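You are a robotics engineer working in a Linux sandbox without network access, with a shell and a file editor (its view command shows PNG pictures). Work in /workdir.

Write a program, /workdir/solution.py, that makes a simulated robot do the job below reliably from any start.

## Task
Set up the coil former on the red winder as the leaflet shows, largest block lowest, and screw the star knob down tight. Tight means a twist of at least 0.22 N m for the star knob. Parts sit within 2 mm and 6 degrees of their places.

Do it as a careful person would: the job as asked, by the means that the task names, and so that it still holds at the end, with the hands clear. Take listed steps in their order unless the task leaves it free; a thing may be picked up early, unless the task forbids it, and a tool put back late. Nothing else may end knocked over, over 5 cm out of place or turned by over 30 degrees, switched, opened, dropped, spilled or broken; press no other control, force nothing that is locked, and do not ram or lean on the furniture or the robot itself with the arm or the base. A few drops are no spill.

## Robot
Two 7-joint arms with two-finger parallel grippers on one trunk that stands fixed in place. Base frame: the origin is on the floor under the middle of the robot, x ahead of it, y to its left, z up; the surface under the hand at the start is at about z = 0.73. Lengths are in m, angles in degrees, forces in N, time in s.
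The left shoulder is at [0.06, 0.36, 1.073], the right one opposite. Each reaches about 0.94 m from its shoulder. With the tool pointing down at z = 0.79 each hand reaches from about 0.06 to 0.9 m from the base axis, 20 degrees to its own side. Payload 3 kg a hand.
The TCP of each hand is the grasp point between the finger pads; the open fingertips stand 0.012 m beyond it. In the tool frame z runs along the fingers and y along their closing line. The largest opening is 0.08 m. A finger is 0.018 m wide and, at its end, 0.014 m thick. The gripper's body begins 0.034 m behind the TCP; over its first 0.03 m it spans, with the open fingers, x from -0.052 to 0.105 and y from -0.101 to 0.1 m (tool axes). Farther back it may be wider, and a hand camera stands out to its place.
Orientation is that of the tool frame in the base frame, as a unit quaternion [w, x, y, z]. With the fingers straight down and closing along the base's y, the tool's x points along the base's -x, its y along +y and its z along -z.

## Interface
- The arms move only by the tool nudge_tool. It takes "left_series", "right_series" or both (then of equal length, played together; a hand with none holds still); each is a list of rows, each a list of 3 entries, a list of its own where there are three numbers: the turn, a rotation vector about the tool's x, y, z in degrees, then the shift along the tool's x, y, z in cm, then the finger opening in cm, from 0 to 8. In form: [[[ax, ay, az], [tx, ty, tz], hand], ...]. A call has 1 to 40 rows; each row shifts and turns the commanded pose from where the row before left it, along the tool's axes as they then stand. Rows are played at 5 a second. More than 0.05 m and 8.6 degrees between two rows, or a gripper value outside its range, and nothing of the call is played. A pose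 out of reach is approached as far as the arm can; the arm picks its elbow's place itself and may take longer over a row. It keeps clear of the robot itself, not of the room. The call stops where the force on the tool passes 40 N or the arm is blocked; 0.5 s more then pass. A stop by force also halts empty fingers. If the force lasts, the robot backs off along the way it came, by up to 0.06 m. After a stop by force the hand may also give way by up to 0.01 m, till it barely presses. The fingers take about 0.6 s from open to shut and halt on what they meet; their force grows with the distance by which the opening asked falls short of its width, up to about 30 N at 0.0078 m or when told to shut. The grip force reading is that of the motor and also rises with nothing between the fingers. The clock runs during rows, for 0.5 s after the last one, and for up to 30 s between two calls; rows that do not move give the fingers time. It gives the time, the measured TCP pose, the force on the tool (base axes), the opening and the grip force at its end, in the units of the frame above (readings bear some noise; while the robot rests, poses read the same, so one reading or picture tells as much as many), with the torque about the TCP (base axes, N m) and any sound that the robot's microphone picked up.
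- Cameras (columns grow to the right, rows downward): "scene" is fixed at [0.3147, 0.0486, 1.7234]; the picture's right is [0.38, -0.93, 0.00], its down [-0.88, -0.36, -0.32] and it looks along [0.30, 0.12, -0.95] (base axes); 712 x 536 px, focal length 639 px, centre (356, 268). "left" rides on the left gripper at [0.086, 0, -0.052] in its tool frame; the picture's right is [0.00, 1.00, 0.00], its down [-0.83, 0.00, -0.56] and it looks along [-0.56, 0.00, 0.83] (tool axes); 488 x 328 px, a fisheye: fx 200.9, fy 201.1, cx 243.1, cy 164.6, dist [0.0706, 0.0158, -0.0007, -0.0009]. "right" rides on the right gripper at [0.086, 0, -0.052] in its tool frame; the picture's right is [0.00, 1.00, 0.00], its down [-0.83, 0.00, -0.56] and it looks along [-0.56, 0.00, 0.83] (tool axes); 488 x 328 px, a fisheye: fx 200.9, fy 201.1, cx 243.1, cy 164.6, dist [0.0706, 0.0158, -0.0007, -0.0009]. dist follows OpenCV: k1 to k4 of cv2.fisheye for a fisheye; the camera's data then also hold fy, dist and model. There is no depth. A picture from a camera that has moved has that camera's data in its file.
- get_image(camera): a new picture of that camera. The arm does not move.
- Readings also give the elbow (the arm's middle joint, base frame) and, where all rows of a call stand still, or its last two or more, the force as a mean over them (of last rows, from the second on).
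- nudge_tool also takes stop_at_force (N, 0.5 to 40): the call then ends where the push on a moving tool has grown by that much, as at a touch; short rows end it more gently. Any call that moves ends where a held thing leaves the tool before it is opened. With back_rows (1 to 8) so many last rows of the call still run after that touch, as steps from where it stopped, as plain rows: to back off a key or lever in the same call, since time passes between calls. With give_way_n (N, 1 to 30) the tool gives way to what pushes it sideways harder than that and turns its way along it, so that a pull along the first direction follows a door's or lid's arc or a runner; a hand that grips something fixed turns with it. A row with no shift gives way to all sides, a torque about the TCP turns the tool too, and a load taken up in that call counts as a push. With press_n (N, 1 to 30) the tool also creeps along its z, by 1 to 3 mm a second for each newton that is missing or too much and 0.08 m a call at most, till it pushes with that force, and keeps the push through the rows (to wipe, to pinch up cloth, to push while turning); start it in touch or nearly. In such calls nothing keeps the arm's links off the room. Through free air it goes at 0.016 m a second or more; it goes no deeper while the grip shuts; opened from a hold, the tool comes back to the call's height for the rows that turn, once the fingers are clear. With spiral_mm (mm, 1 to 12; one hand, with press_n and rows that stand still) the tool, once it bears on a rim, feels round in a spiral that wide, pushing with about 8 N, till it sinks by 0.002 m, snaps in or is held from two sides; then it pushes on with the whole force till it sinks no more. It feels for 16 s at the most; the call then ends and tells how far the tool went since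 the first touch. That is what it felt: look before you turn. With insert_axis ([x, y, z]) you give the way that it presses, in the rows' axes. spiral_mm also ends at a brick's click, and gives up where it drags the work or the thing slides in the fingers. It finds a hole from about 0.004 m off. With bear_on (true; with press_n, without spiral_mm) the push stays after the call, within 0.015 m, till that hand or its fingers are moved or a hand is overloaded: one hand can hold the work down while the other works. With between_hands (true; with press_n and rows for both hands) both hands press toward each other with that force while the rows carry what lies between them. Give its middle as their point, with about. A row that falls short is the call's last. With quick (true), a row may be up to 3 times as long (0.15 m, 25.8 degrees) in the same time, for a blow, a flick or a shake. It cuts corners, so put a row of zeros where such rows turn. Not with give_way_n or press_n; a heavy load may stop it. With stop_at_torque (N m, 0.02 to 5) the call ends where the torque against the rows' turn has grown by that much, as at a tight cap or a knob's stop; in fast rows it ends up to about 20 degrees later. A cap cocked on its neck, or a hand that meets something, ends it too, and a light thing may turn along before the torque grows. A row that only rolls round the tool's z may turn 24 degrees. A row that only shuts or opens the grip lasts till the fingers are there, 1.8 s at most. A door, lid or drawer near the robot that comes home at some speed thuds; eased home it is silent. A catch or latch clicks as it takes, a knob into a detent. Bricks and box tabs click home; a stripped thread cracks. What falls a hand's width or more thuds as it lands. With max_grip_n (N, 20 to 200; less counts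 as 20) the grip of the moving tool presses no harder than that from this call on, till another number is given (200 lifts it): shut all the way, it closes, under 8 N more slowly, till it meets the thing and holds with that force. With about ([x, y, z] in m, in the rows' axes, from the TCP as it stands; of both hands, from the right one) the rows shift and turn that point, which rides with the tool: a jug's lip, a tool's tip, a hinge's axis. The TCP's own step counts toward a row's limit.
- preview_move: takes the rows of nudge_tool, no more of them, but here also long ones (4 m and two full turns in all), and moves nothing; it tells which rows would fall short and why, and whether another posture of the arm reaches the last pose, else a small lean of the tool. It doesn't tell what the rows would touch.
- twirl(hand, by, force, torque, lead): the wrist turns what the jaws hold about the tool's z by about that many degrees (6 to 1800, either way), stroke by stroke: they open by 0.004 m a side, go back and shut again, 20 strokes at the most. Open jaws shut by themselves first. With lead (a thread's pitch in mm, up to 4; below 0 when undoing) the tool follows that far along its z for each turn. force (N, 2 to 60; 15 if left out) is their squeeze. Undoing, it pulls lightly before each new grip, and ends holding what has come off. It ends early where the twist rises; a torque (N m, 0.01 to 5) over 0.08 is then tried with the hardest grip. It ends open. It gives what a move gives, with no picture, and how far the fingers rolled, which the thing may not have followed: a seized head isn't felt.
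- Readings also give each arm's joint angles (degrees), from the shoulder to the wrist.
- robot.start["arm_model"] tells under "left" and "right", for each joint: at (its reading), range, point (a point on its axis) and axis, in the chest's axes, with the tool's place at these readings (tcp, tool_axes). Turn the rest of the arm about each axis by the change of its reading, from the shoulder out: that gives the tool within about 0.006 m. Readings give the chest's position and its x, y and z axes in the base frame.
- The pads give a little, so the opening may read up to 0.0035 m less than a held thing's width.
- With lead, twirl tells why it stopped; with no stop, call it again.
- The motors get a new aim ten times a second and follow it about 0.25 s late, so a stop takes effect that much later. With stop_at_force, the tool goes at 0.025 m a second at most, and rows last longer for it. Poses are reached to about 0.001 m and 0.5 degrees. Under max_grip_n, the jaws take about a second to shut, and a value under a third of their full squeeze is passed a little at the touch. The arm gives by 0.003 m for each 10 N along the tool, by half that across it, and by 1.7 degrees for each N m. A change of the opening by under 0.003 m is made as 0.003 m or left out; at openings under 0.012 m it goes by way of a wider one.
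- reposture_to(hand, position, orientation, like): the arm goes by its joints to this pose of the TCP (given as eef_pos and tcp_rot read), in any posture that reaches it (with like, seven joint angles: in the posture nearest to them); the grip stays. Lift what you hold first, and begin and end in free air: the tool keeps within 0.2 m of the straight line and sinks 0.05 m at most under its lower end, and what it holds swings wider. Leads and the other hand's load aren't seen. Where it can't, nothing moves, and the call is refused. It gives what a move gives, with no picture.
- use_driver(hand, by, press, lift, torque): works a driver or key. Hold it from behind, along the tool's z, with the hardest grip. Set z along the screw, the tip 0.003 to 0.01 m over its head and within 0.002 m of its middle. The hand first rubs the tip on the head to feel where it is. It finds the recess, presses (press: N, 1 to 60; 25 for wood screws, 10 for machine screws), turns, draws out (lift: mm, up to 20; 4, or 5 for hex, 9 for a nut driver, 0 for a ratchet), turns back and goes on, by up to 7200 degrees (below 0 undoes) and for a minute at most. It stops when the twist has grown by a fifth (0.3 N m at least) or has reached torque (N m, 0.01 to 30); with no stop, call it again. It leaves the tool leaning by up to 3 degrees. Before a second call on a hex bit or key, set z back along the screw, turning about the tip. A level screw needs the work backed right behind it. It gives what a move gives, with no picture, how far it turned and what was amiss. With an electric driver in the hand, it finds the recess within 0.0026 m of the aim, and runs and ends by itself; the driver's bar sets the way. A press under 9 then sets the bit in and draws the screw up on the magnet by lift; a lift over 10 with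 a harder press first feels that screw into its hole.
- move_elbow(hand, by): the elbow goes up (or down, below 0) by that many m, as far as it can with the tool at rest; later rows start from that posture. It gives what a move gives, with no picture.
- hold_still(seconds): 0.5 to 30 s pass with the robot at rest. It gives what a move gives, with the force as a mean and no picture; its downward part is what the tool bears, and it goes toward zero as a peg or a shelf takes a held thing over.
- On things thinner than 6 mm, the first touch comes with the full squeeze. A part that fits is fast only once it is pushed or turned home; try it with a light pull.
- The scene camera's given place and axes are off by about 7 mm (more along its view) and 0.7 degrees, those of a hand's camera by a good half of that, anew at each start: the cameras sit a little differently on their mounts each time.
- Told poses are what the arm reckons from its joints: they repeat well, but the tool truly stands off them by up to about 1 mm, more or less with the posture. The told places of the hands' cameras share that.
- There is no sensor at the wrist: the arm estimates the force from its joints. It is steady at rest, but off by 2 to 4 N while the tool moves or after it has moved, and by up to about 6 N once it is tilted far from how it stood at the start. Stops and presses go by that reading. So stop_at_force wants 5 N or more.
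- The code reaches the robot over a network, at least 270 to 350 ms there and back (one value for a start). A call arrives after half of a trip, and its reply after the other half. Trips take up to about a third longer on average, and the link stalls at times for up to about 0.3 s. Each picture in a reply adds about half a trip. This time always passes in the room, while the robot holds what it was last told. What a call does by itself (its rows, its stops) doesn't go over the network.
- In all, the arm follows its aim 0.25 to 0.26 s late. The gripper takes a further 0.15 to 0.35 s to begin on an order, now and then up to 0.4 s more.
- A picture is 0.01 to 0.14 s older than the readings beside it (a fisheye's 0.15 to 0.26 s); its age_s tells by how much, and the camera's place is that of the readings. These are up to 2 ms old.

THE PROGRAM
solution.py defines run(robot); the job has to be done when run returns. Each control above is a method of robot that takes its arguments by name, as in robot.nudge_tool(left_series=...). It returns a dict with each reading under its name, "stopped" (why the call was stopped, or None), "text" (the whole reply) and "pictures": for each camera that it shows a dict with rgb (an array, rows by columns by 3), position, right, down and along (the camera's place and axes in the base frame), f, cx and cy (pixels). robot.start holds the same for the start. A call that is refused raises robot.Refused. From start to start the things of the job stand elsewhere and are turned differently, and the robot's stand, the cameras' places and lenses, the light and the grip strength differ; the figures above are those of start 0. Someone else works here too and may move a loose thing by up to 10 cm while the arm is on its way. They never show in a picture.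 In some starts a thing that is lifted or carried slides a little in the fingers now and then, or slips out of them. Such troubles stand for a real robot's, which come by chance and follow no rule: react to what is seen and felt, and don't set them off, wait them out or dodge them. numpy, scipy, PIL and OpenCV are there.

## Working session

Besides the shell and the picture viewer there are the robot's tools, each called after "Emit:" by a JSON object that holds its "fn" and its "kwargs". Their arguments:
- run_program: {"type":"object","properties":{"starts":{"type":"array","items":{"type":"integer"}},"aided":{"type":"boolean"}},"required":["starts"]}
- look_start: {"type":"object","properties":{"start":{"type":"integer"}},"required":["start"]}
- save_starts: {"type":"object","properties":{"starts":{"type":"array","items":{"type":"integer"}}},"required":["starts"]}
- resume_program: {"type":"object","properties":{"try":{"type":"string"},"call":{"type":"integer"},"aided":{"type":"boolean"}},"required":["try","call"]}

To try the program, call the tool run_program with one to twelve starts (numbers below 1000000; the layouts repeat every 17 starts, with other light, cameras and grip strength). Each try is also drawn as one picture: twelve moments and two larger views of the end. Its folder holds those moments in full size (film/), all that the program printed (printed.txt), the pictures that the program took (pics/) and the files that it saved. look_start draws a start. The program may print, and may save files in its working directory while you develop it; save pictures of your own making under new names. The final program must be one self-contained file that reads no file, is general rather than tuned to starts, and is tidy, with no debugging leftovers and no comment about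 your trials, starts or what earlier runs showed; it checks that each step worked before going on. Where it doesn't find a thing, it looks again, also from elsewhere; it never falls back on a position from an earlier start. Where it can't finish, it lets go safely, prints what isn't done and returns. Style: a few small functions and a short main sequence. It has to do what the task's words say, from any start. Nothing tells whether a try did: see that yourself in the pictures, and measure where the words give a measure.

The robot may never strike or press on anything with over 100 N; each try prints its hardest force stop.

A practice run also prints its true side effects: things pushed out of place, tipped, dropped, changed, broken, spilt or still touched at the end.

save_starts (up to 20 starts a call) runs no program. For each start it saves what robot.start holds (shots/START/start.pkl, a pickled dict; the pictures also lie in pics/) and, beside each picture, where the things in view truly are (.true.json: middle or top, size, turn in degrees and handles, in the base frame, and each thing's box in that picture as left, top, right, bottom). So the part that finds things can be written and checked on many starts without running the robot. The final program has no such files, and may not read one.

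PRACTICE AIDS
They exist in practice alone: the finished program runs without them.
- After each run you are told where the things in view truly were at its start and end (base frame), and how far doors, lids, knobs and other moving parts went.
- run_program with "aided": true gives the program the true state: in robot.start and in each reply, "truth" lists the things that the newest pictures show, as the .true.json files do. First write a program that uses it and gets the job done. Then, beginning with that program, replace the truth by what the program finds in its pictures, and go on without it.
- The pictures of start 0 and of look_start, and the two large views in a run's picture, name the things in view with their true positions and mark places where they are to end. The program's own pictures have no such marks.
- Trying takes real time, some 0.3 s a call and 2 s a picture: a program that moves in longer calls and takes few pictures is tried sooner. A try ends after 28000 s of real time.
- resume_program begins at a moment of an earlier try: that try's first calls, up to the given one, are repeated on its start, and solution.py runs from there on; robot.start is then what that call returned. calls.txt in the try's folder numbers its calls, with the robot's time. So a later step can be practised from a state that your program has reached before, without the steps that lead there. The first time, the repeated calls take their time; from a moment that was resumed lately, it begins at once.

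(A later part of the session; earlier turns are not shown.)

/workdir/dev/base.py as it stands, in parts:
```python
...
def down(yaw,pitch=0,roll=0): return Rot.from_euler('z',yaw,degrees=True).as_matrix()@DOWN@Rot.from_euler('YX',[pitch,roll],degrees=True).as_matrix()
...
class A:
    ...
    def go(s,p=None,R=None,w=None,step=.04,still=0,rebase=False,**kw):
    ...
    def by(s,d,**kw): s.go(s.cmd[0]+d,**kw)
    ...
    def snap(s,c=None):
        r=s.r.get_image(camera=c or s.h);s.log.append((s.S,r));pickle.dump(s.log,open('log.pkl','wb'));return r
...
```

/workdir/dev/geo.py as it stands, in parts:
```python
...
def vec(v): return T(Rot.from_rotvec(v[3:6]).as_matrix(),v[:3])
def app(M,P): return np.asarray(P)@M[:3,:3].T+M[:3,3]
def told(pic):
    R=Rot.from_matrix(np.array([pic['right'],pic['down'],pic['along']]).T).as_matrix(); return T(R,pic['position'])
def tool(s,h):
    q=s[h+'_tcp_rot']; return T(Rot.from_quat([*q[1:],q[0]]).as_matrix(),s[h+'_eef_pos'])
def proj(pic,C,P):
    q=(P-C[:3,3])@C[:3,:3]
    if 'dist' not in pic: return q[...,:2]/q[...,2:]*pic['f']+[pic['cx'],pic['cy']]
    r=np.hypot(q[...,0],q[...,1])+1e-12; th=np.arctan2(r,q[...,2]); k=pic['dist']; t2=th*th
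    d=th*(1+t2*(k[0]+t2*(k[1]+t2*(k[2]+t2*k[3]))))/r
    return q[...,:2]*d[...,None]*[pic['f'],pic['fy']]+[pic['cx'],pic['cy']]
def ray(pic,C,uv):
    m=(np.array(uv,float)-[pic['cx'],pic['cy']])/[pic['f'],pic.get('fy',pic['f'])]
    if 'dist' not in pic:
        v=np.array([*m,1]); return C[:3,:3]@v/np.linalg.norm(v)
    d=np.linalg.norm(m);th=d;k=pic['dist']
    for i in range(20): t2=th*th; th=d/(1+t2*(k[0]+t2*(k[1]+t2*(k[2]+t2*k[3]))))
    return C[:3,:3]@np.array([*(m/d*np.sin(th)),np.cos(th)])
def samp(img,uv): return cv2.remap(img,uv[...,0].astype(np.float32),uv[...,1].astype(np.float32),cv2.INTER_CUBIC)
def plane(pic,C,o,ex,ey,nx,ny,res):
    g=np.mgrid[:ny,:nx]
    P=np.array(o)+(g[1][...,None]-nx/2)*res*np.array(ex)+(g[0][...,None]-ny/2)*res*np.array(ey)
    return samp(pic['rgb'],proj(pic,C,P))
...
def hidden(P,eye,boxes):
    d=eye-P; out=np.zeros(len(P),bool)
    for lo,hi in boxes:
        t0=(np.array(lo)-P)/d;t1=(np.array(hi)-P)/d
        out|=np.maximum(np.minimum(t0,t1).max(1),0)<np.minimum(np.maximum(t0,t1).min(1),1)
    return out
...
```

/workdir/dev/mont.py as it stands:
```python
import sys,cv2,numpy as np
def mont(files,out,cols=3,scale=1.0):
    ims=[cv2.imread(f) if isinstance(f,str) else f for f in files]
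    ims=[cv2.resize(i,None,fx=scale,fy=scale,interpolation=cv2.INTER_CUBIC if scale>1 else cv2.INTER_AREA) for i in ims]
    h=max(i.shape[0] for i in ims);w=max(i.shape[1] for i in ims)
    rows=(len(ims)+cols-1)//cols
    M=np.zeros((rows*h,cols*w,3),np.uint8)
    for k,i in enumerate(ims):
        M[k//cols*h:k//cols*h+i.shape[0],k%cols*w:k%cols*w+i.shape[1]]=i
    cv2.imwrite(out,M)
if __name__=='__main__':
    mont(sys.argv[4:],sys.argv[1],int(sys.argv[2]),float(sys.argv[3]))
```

Emit:
{"fn": "resume_program", "kwargs": {"try": "007_start0", "call": 113, "aided": true}}

```text
start 0: the program ran to its end; ended at 421 s after 20 calls; force stops 0; side effects: none; picture: runs/008_start0/film.png
truly, at the start (base frame, m): large former block middle [0.525, 0.168, 0.738], turned 59.0 degrees; divider plate middle [0.585, 0.407, 0.746], turned -93.0 degrees; medium former block middle [0.611, -0.022, 0.738], turned 86.0 degrees; divider plate middle [0.68, 0.41, 0.746], turned -90.0 degrees; small former block middle [0.768, 0.176, 0.738], turned 43.0 degrees; cheek plate middle [0.77, 0.41, 0.747], turned -90.0 degrees; star knob middle [0.691, -0.051, 0.741], turned 172.0 degrees
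truly, at the end (base frame, m): large former block middle [0.63, 0.22, 0.81], turned -90.0 degrees; divider plate middle [0.63, 0.221, 0.82], turned -90.0 degrees; medium former block middle [0.63, 0.221, 0.83], turned 90.0 degrees; divider plate middle [0.63, 0.22, 0.84], turned -90.0 degrees; small former block middle [0.63, 0.22, 0.85], turned -90.0 degrees; cheek plate middle [0.63, 0.22, 0.861], turned -90.0 degrees; star knob middle [0.63, 0.22, 0.875], turned 118.0 degrees; leaflet middle [0.95, 0.16, 0.863], turned -86.0 degrees
go [0.6298 0.221  0.8981] [ 0.   0.4 -3.5] [-0.2 -0.1  0.4] F [-0.1, 0.1, 0.1] M [0.15, -0.07, 0.03] 0.035 29.7 stopped in row 5 (left hand): it sank and bears again, or is held from two  {'the left tool went since the first touch': [0.0, 0.0, -0.0001]}
stopped in row 5 (left hand): it sank and bears again, or is held from two sides; the commanded pose is now the measured one
   T [0.63, 0.22, 0.883] 162.0 0
19.5 None -69.4
 [0.6301 0.2201 0.8975] [ 0.3 -0.9 -0.6] [-0.2  0.  -0. ] F [0.1, -0.3, -1.1] M [0.15, -0.07, 0.15] 0.0539 0.0  {'fingers rolled': 180.0, 'strokes': 3}
   T [0.63, 0.22, 0.882] -18.0 0
55.5 None -69.1
 [0.6297 0.2201 0.8949] [-0.1 -0.9 -3.2] [-1.1  0.1  0.3] F [0.6, -0.7, -1.1] M [0.08, 0.16, 0.11] 0.0542 0.0  {'fingers rolled': 720.0, 'strokes': 6}
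   T [0.63, 0.22, 0.88] -19.0 0
69.19999999999999 None -206.1
 [0.6294 0.221  0.8924] [-0.4  0.  -5.7] [  0.1   1.7 151. ] F [0.9, -0.8, -1.8] M [0.29, -0.01, 0.14] 0.0542 0.1  {'fingers rolled': 1050.0, 'strokes': 7}
   T [0.63, 0.22, 0.876] 11.0 0
48.60000000000002 the twist at the wrist rose to the torque asked for -75.1
 [0.63   0.221  0.8913] [ 0.2  0.  -6.8] [-0.8  0.1  7.5] F [-0.4, -1.5, 0.0] M [0.17, -0.02, 0.06] 0.0539 0.0 the twist at the wrist rose to the torque asked for {'fingers rolled': 274.0, 'strokes': 5}
   T [0.63, 0.22, 0.875] 118.0 0
go [0.6299 0.221  0.8913] [-0.1  0.   0. ] [0. 0. 0.] F [-0.4, -1.4, 0.0] M [0.2, -0.01, 0.08] 0.0601 0.1  
go [0.6298 0.2213 0.9415] [-0.2  0.3  0.2] [0. 0. 0.] F [1.4, -1.3, 0.7] M [0.25, 0.17, 0.14] 0.0601 0.0  
   T [0.63, 0.22, 0.875] 118.0 0
```

```bash
cd /workdir; tail -22 runs/008_start0/calls.txt | tr '\n' ';'; cat dev/base.py - > solution.py <<'E'
def run(robot):
    a=A(robot);a.w=5.4
    def tr():
        t=[t for t in robot.get_image(camera='left')['truth'] if 'knob' in t['name']][0];return t['centre'][2],t['yaw']
    rep=a.rep;a.rep=lambda t=0:0
    z,y=tr();y=(y+126)%72-126;print(y)
    a.go([.6299,.2206,.8912],down(y));a.go(w=0,still=3);a.snap();rep()
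    for i in range(1,15):
        a.go(R=down(y-2*i),still=3);print(2*i,a.S['left_moment'][2],a.S['left_width'],round(a.S['left_joint angles'][6],1),tr(),a.S['stopped'],[l for l in a.S['text'].split('\n') if 'sound' in l or 'heard' in l])
    a.go(w=5.4,still=3);a.go(R=down(y),still=3);rep()
    for tq in [.4,.6,.8,1.2,2]:
        a.S=robot.twirl(hand='left',by=60,force=15,torque=tq,lead=1.25)
        print(tq,tr());rep()
E
```

```text
112 215.3 s nudge_tool;113 217.1 s nudge_tool;114 217.4 s get_image;115 223.7 s nudge_tool;116 224.1 s get_image;117 224.6 s get_image;118 243.2 s twirl;119 243.6 s get_image;120 244.1 s get_image;121 298.7 s twirl;122 299.1 s get_image;123 299.6 s get_image;124 367.9 s twirl;125 368.4 s get_image;126 368.9 s get_image;127 416.5 s twirl;128 416.9 s get_image;129 417.4 s get_image;130 418.8 s nudge_tool;131 420.0 s nudge_tool;132 420.4 s get_image;133 420.9 s get_image;
```

Emit:
{"fn": "resume_program", "kwargs": {"try": "008_start0", "call": 127, "aided": true}}

```text
start 0: the program ran to its end; ended at 520 s after 44 calls; force stops 0; side effects: none; picture: runs/009_start0/film.png
truly, at the start (base frame, m): large former block middle [0.525, 0.168, 0.738], turned 59.0 degrees; divider plate middle [0.585, 0.407, 0.746], turned -93.0 degrees; medium former block middle [0.611, -0.022, 0.738], turned 86.0 degrees; divider plate middle [0.68, 0.41, 0.746], turned -90.0 degrees; small former block middle [0.768, 0.176, 0.738], turned 43.0 degrees; cheek plate middle [0.77, 0.41, 0.747], turned -90.0 degrees; star knob middle [0.691, -0.051, 0.741], turned 172.0 degrees
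truly, at the end (base frame, m): large former block middle [0.63, 0.22, 0.81], turned -90.0 degrees; divider plate middle [0.63, 0.221, 0.82], turned -90.0 degrees; medium former block middle [0.63, 0.221, 0.83], turned 90.0 degrees; divider plate middle [0.63, 0.22, 0.84], turned -90.0 degrees; small former block middle [0.63, 0.22, 0.85], turned -90.0 degrees; cheek plate middle [0.63, 0.22, 0.861], turned -90.0 degrees; star knob middle [0.63, 0.22, 0.875], turned 105.0 degrees; leaflet middle [0.95, 0.16, 0.863], turned -86.0 degrees
-98.0
 [0.6299 0.2205 0.8916] [ 0.  -0.1  0.4] [-0.1  0.3  0.3] F [3.5, -2.5, 0.2] M [0.39, 0.21, 0.1] 0.035 30.1  
2 0.47 0.035 -77.1 (0.875, 117.0) None []
4 0.43 0.035 -78.8 (0.875, 116.0) None []
6 0.51 0.035 -80.7 (0.875, 114.0) None []
8 0.51 0.035 -82.7 (0.875, 112.0) None []
10 0.52 0.035 -84.4 (0.875, 111.0) None []
12 0.55 0.035 -86.3 (0.875, 109.0) None []
14 0.67 0.0353 -88.3 (0.875, 108.0) None []
16 0.59 0.0353 -89.9 (0.875, 107.0) None []
18 0.48 0.0357 -91.9 (0.875, 107.0) None []
20 0.53 0.0357 -93.9 (0.875, 107.0) None []
22 0.43 0.036 -95.7 (0.875, 106.0) None []
24 0.46 0.036 -97.5 (0.875, 106.0) None []
26 0.48 0.0363 -99.3 (0.875, 106.0) None []
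28 0.38 0.0363 -101.3 (0.875, 106.0) None []
 [0.63   0.2206 0.8912] [0.1 0.  0. ] [0.  0.2 0. ] F [-0.4, -1.1, 0.4] M [0.06, -0.1, 0.19] 0.0542 0.0  
0.4 (0.875, 105.0)
 [0.6307 0.2206 0.8916] [0.8 0.  0.4] [-0.1  0.3 60.3] F [2.2, 0.4, -0.1] M [-0.01, 0.18, -0.04] 0.0552 0.0  {'fingers rolled': 60.0, 'strokes': 1}
0.6 (0.875, 105.0)
 [0.6302 0.2202 0.8918] [ 0.3 -0.4  0.6] [  0.    0.2 120.1] F [0.6, 0.2, -0.2] M [0.08, 0.04, 0.14] 0.0561 0.1  {'fingers rolled': 60.0, 'strokes': 1}
0.8 (0.875, 105.0)
 [0.63   0.2205 0.8918] [ 0.1 -0.1  0.6] [  0.1   0.3 135.3] F [2.4, 0.0, 0.0] M [0.09, 0.2, 0.28] 0.0536 0.0  {'fingers rolled': 60.0, 'strokes': 1}
1.2 (0.875, 105.0)
 [0.6301 0.2204 0.8921] [ 0.2 -0.2  0.9] [  0.1   0.3 134.5] F [0.7, -0.5, 0.4] M [0.18, 0.06, 0.11] 0.0555 0.0  {'fingers rolled': 60.0, 'strokes': 1}
2 (0.875, 105.0)
 [0.6301 0.2203 0.8923] [ 0.2 -0.3  1.1] [  0.1   0.1 139.2] F [1.4, 0.0, 0.8] M [0.05, 0.17, 0.06] 0.0555 0.0  {'fingers rolled': 60.0, 'strokes': 1}
```

```bash
cd /workdir/dev; cat > t6.py <<'E'
from geo import *
from mont import mont
L=pickle.load(open('../runs/007_start0/log.pkl','rb'))+pickle.load(open('../runs/008_start0/log.pkl','rb'))[-1:]
P=[r['pictures']['left'] for s,r in L]
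m=vec([0.00037,0.0,-0.0017,0.0032,0.0062,-0.0052])
ims=[]
def grid(im,res):
    im=im[...,::-1].copy();h,w=im.shape[:2];im=(255*(im/255.)**.6).astype(np.uint8)
    for k in range(-10,11):
        for j in range(-10,11):
            cv2.circle(im,(int(w/2+k*.005/res),int(h/2+j*.005/res)),1,(255,0,0) if k and j else (0,255,255),-1)
    return im
g=lambda im:(255*(im/255.)**.6).astype(np.uint8)
for i,y in [(-5,110),(-4,195),(-2,195),(-1,130)]: ims.append(g(cv2.resize(P[i]['rgb'][y:y+100,192:292,::-1],None,fx=4.5,fy=4.5,interpolation=cv2.INTER_CUBIC)))
ims.append(grid(plane(P[-5],told(P[-5])@m,(.691,-.0505,.753),(0,1,0),(1,0,0),450,450,.000125),.000125))
ims.append(grid(plane(P[-1],told(P[-1])@m,(.6304,.2208,.887),(0,1,0),(1,0,0),450,450,.000125),.000125))
def box(im,pic,M,lo,hi,col):
    c=np.array([[x,y,z] for x in (lo[0],hi[0]) for y in (lo[1],hi[1]) for z in (lo[2],hi[2])]);u=(proj(pic,told(pic),app(M,c))+.5)*2
    for a in range(8):
        for b in (1,2,4):
            if not a&b: cv2.line(im,tuple(u[a].astype(int)),tuple(u[a|b].astype(int)),col,1)
for s,(x,y) in [(4,(375,50)),(3,(110,70))]:
    d=pickle.load(open(f'../shots/{s}/start.pkl','rb'));pic=d['pictures']['scene'];im=cv2.resize(pic['rgb'][...,::-1],None,fx=2,fy=2,interpolation=cv2.INTER_CUBIC);M=tool(d,'left')
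    for lo,hi in [((-.009,.04,-.034),(.009,.054,.012)),((-.02,-.1,-.06),(.02,.1,-.034)),((-.031,-.103,-.1),(.031,.103,-.06)),((-.052,-.045,-.1),(-.03,.045,-.06)),((.075,-.015,-.085),(.115,.015,-.04)),((-.045,-.045,-.2),(.045,.045,-.1))]: box(im,pic,M,lo,hi,(0,0,255))
    ims.append(im[2*y:2*y+450,2*x:2*x+450])
mont(ims,'m1.png',4,1)
E
python3 t6.py
```

```text
(no output)
```

View /workdir/dev/m1.png

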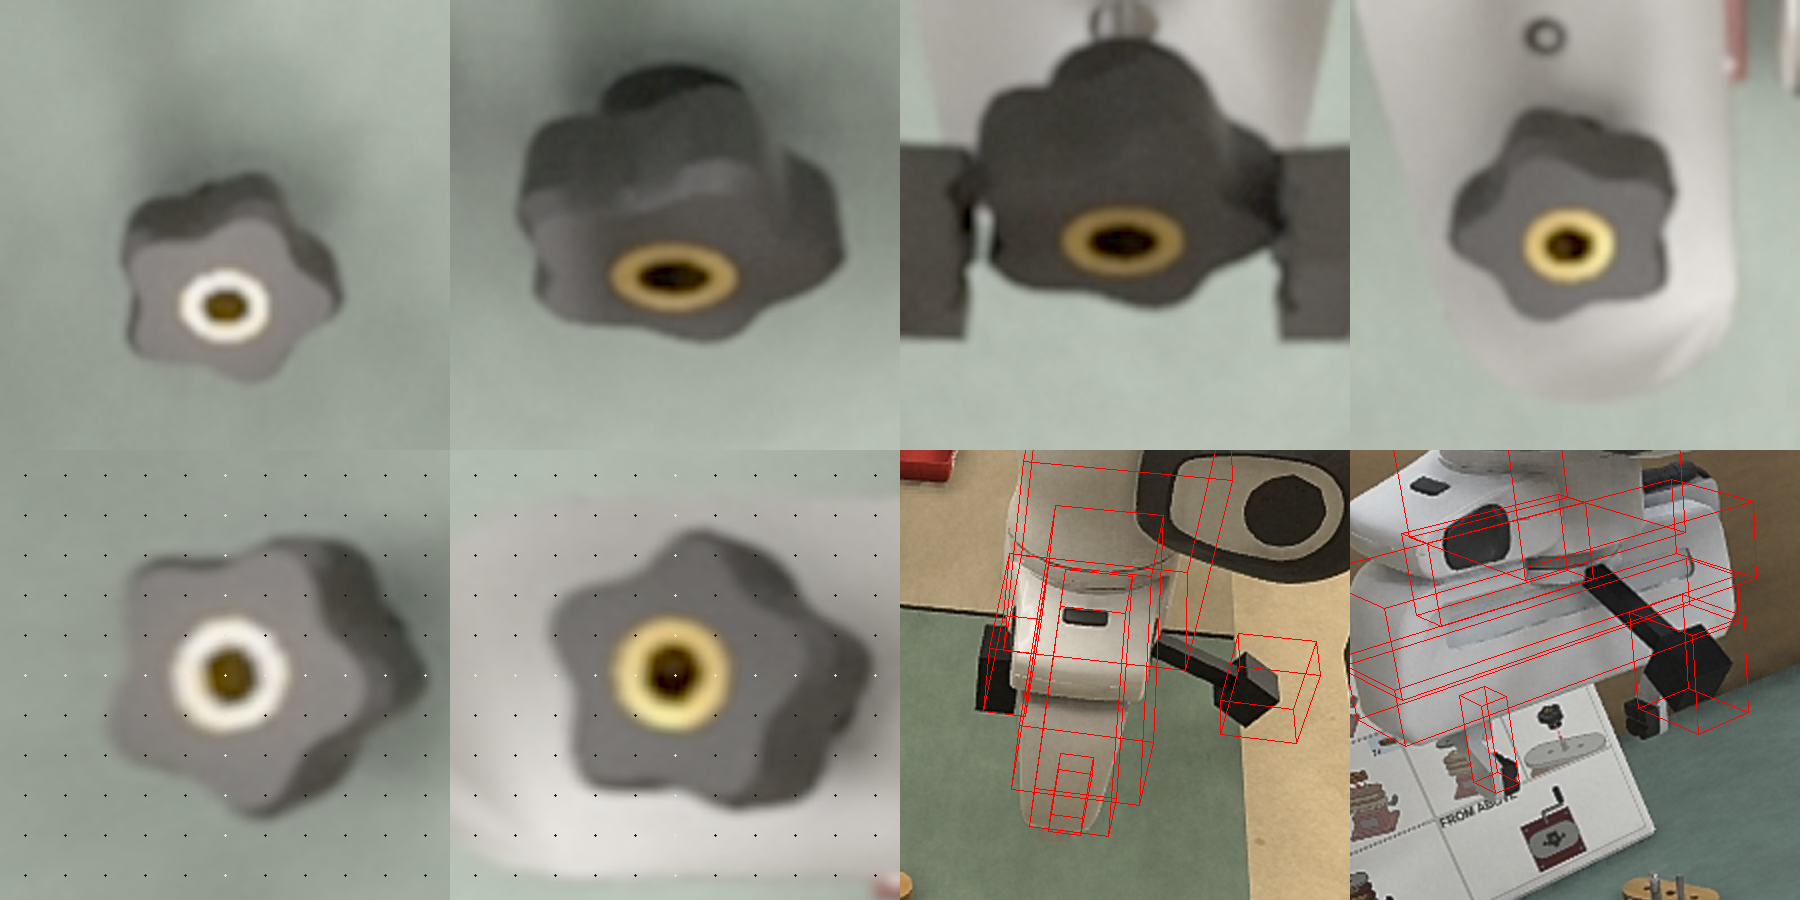

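```bash
cd /workdir/dev; cat > truth.py <<'E'
import json,pickle,numpy as np
def start(s): return pickle.load(open(f'/workdir/shots/{s}/start.pkl','rb'))
def things(s): return json.load(open(f'/workdir/shots/{s%17}/pics/000_scene.true.json'))['things']
def winder(s):
    c=np.mean([t['centre'] for t in things(s) if 'plate' in t['name']],0)
    return np.array([round((c[0]-.68)/.05)*.05+.63,round((c[1]-.41)/.05)*.05+.22,.73])
E
cat > t7.py <<'E'
from geo import *
from truth import *
from mont import mont
np.set_printoptions(precision=2,suppress=True,linewidth=170)
F={};ims=[]
def feat(c): c=np.log(np.asarray(c,float)+8);return np.stack([c[...,0]-c[...,1],c[...,2]-c[...,1],c.mean(-1)],-1)
for s in range(17):
    d=start(s);W=winder(s)
    for cam in ['left','right']:
        pic=d['pictures'][cam];C=told(pic);f=feat(cv2.GaussianBlur(pic['rgb'],(3,3),0)).astype(np.float32)
        mat=np.median(f[20:200,120:370].reshape(-1,3),0);F.setdefault('matabs',[]).append(mat[None])
        def add(k,P):
            uv=proj(pic,C,np.array(P));ok=(uv[:,1]>3)&(uv[:,1]<215)&(abs(uv[:,0]-244)<190)
            if ok.any(): F.setdefault(k,[]).append(samp(f,uv[None,ok])[0]-mat)
        for t in things(s):
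            M=vec([*t['centre'][:2],t['foot_top_z'][1],0,0,np.radians(t['yaw'])]);l,w=t['size'][:2]
            if 'knob' in t['name']: Q=[[.011*np.cos(a),.011*np.sin(a),0] for a in range(6)]
            else: Q=[[x*l,y*w,0] for x in(-.35,-.13,.13,.35) for y in(-.15,.15)]
            Q=app(M,Q);Q=Q[~hidden(Q-W,C[:3,3]-W,[((-.04,-.07,0),(.11,.07,.15))])]
            if len(Q): add(t['name'].split()[-2],Q)
        add('red',W+[[-.044,y,.008] for y in(-.03,0,.03)])
        add('mat',W+[[x,y,0] for x in(-.3,-.25) for y in(-.2,-.1,0,.1,.2,.3)]+[0,0,0]);add('mat',W+[[x,.3,0] for x in(-.1,0,.1,.2)])
        add('paper',W+[[.255,y,0.004] for y in(-.2,-.1,0,.1)])
        if cam=='left':
            im=plane(pic,C,W+[.08,0,.003],(0,-1,0),(-1,0,0),320,260,.0025)[...,::-1].copy()
            cv2.line(im,(0,130-int(.16/.0025)),(320,130-int(.16/.0025)),(0,0,255));ims.append(im)
for k,v in F.items(): v=np.vstack(v);print(k,len(v),*[np.percentile(v[:,j],[2,15,50,85,98]) for j in range(3)])
mont(ims,'m1.png',6,1)
E
python3 t7.py
```

```text
matabs 34 [-0.15 -0.13 -0.1  -0.07 -0.04] [-0.17 -0.14 -0.1  -0.08 -0.05] [4.65 4.77 4.91 5.02 5.12]
former 637 [0.18 0.3  0.32 0.33 0.36] [-0.38 -0.32 -0.29 -0.26 -0.14] [-0.18  0.04  0.14  0.2   0.25]
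divider 337 [0.28 0.4  0.48 0.54 0.56] [-0.27 -0.21 -0.14 -0.06  0.  ] [-0.62 -0.54 -0.42 -0.25 -0.04]
cheek 128 [0.05 0.1  0.12 0.13 0.14] [0.02 0.04 0.05 0.07 0.08] [-0.04  0.06  0.15  0.26  0.41]
star 172 [0.   0.04 0.13 0.22 0.29] [-0.3  -0.15 -0.    0.04  0.06] [-0.82 -0.68 -0.52 -0.27  0.  ]
red 102 [0.55 0.63 0.71 0.78 0.87] [-0.01  0.01  0.04  0.05  0.06] [-0.72 -0.6  -0.46 -0.34 -0.23]
mat 284 [-0.02 -0.01 -0.    0.01  0.02] [-0.03 -0.02 -0.    0.    0.01] [-0.32 -0.17 -0.03  0.04  0.1 ]
paper 69 [-0.02  0.11  0.13  0.2   0.41] [-0.03  0.03  0.04  0.05  0.08] [-0.62 -0.15  0.43  0.5   0.58]
```

View /workdir/dev/m1.png

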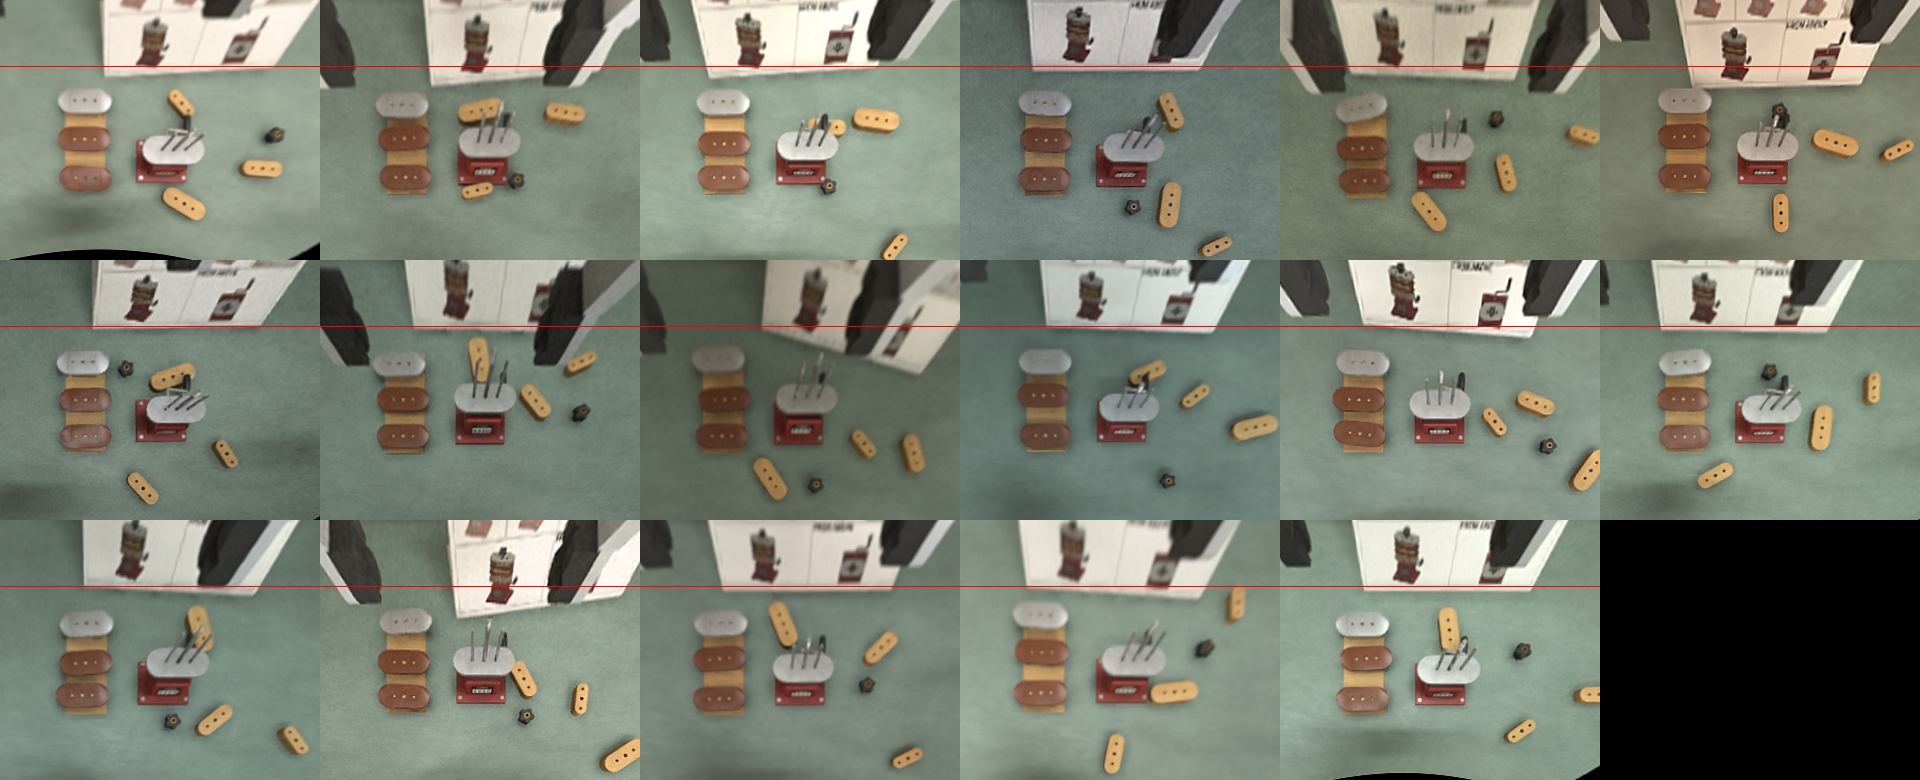

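```bash
cd /workdir/dev; cat > t8.py <<'E'
from geo import *
from truth import *
np.set_printoptions(precision=3,suppress=True)
for s,c in [(13,[(152,182),(280,74),(342,190),(241,311)]),(7,[(54/.9,173/.9),(218/.9,48/.9),(295/.9,178/.9),(179/.9,322/.9)])]:
    pic=start(s)['pictures']['scene'];C=told(pic);P=[]
    for uv,z in zip(c,[.995,.995,.731,.731]):
        r=ray(pic,C,uv);P.append(C[:3,3]+r*(z-C[2,3])/r[2])
    P=np.array(P);print(P-winder(s),np.linalg.norm(P-np.roll(P,1,0),axis=1))
E
python3 t8.py
```

```text
[[ 0.319  0.062  0.265]
 [ 0.371 -0.361  0.265]
 [ 0.23  -0.384  0.001]
 [ 0.17   0.038  0.001]] [0.304 0.426 0.3   0.427]
[[ 0.386  0.161  0.265]
 [ 0.369 -0.254  0.265]
 [ 0.221 -0.255  0.001]
 [ 0.239  0.163  0.001]] [0.302 0.415 0.303 0.418]
```

```bash
cd /workdir; cat dev/base.py - > solution.py <<'E'
def stretch(p,R):
    v=np.array([.06,.36,1.073])-(p-.207*R[:,2]);al=v@R[:,2];return np.hypot(al,np.linalg.norm(v-al*R[:,2])-.088)
def run(robot):
    A(robot,'right').go([.35,-.5,1.05]);a=A(robot)
    rep=a.rep;a.rep=lambda t=0:0
    a.go([.735,.46,.9],down(0),w=1);a.by([0,0,-.13]);a.by([0,0,-.04],step=.003,stop_at_force=6);rep('board');a.by([0,0,.1])
    a.go([.75,.46,.88],down(-90),w=8)
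    def pick(p,R,tag):
        p=np.array(p);print(tag,round(stretch(p,R),4))
        a.go(p+[0,0,.1],R,w=8,rebase=True);a.go(p+[0,0,.03],R,rebase=True);a.snap();a.go(p,R,step=.004,rebase=True,stop_at_force=10);rep();print(a.S['left_joint angles'])
        a.go(w=0,still=4);a.snap();a.by([0,0,.03]);print(a.S['left_width'],[(t['centre'],t['yaw'],t['tilt']) for t in a.snap()['truth'] if t['centre'][2]>.76 and 'leaf' not in t['name']])
        a.by([0,0,-.03],step=.004,stop_at_force=10);a.go(w=8,still=2);a.by([0,0,.1])
    pick([.78,.453,.752],down(-86+25),'div skew25')
    pick([.69,.46,.752],down(-90+15),'div skew15')
    pick([.877,.468,.752],down(-89-25,25,3),'cheek skew')
    a.go([.586,.4,.93],down(0),rebase=True)
    pick([.575,.335,.7505],down(33-70+35),'block skew35') if 0 else 0
    a.go([.648,0,.93],down(0),rebase=True)
    pick([.648,-.014,.7505],down(15+35),'block skew35')
E
python3 -c "
exec(open('solution.py').read())
for a in [(-89,0,9),(-89,0,-9),(-114,25,3),(-114,25,-3),(-114,25,0),(-64,-15,0),(-64,-15,5),(-64,-15,-5)]: print(a,stretch(np.array([.877,.468,.752]),down(*a)))"
```

```text
(-89, 0, 9) 0.7762037470449029
(-89, 0, -9) 0.7169364949108266
(-114, 25, 3) 0.7190029938394477
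(-114, 25, -3) 0.7033604129120208
(-114, 25, 0) 0.7109299356844988
(-64, -15, 0) 0.7319097173604615
(-64, -15, 5) 0.7478881206888693
(-64, -15, -5) 0.717111795144349
```

```bash
cd /workdir; sed -i 's/down(-89-25,25,3)/down(-89-25,25,-4)/' solution.py
```

```text
(no output)
```

Emit:
{"fn": "run_program", "kwargs": {"starts": [8], "aided": true}}

```text
start 8: the program ran to its end; ended at 89 s after 52 calls; force stops 1, the hardest at 40 N; side effects: none; picture: runs/010_start8/film.png
truly, at the start (base frame, m): large former block middle [0.586, 0.342, 0.738], turned 33.0 degrees; divider plate middle [0.69, 0.46, 0.746], turned -90.0 degrees; medium former block middle [0.648, -0.014, 0.738], turned 15.0 degrees; divider plate middle [0.78, 0.453, 0.746], turned -86.0 degrees; small former block middle [0.673, 0.111, 0.738], turned -142.0 degrees; cheek plate middle [0.877, 0.468, 0.747], turned -89.0 degrees; star knob middle [0.569, 0.231, 0.741], turned -166.0 degrees
truly, at the end (base frame, m): large former block middle [0.586, 0.342, 0.738], turned 33.0 degrees; divider plate middle [0.69, 0.46, 0.746], turned -88.0 degrees; medium former block middle [0.65, -0.013, 0.738], turned 51.0 degrees; divider plate middle [0.781, 0.452, 0.746], turned -74.0 degrees; small former block middle [0.673, 0.111, 0.738], turned -142.0 degrees; cheek plate middle [0.877, 0.47, 0.747], turned -114.0 degrees; star knob middle [0.569, 0.231, 0.741], turned -166.0 degrees; leaflet middle [1.009, 0.133, 0.863], turned -106.0 degrees
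go [ 0.3487 -0.5     1.0504] [-1.3  0.   0.4] [-0.   0.1 -0. ] F [-0.2, -1.2, -0.9] M [-0.12, 0.0, 0.18] 0.08 0.0  
board [0.7348 0.4603 0.747 ] [0. 0. 0.] [0. 0. 0.] F [0.5, -0.9, 0.8] M [0.22, 0.08, 0.24] 0.01 0.1 stopped in row 10 (left hand): the force on the tool passed its limit at 40 
div skew25 0.6481
 [0.7806 0.453  0.751 ] [ 0.6  0.  -1. ] [ 0.2 -0.1  0.1] F [0.4, -1.7, -0.5] M [0.29, 0.04, 0.16] 0.08 0.1  
[-13.5, 57.8, 7.9, 77.9, -9.3, 45.1, -63.7]
0.0628 [([0.781, 0.452, 0.777], -74.0, 0)]
div skew15 0.5616
 [0.6899 0.4597 0.7518] [-0.1 -0.3 -0.2] [ 0.1  0.2 -0.1] F [0.3, -1.4, 1.1] M [0.27, 0.01, 0.22] 0.0798 0.1  
[-18.5, 44.6, 9.6, 104.2, -13.0, 32.4, -75.5]
0.0625 [([0.691, 0.459, 0.776], -88.0, 0)]
cheek skew 0.701
 [0.8765 0.4683 0.7531] [-0.5  0.3  1.1] [-0.2 -0.1 -0.1] F [-0.4, -1.7, 4.3] M [0.18, 0.05, 0.25] 0.08 0.1  
[-7.0, 73.5, 3.7, 51.9, -34.3, 42.9, -98.2]
0.058 [([0.878, 0.47, 0.777], -114.0, 2)]
block skew35 0.6197
 [ 0.6473 -0.0148  0.7512] [-0.7 -0.8  0.7] [0.  0.3 0.1] F [0.4, -1.1, 0.3] M [0.25, -0.04, 0.14] 0.08 0.1  
[32.6, 52.2, -0.1, 88.2, 0.5, 39.6, 82.1]
0.0355 [([0.649, -0.012, 0.768], 51.0, 1)]
```

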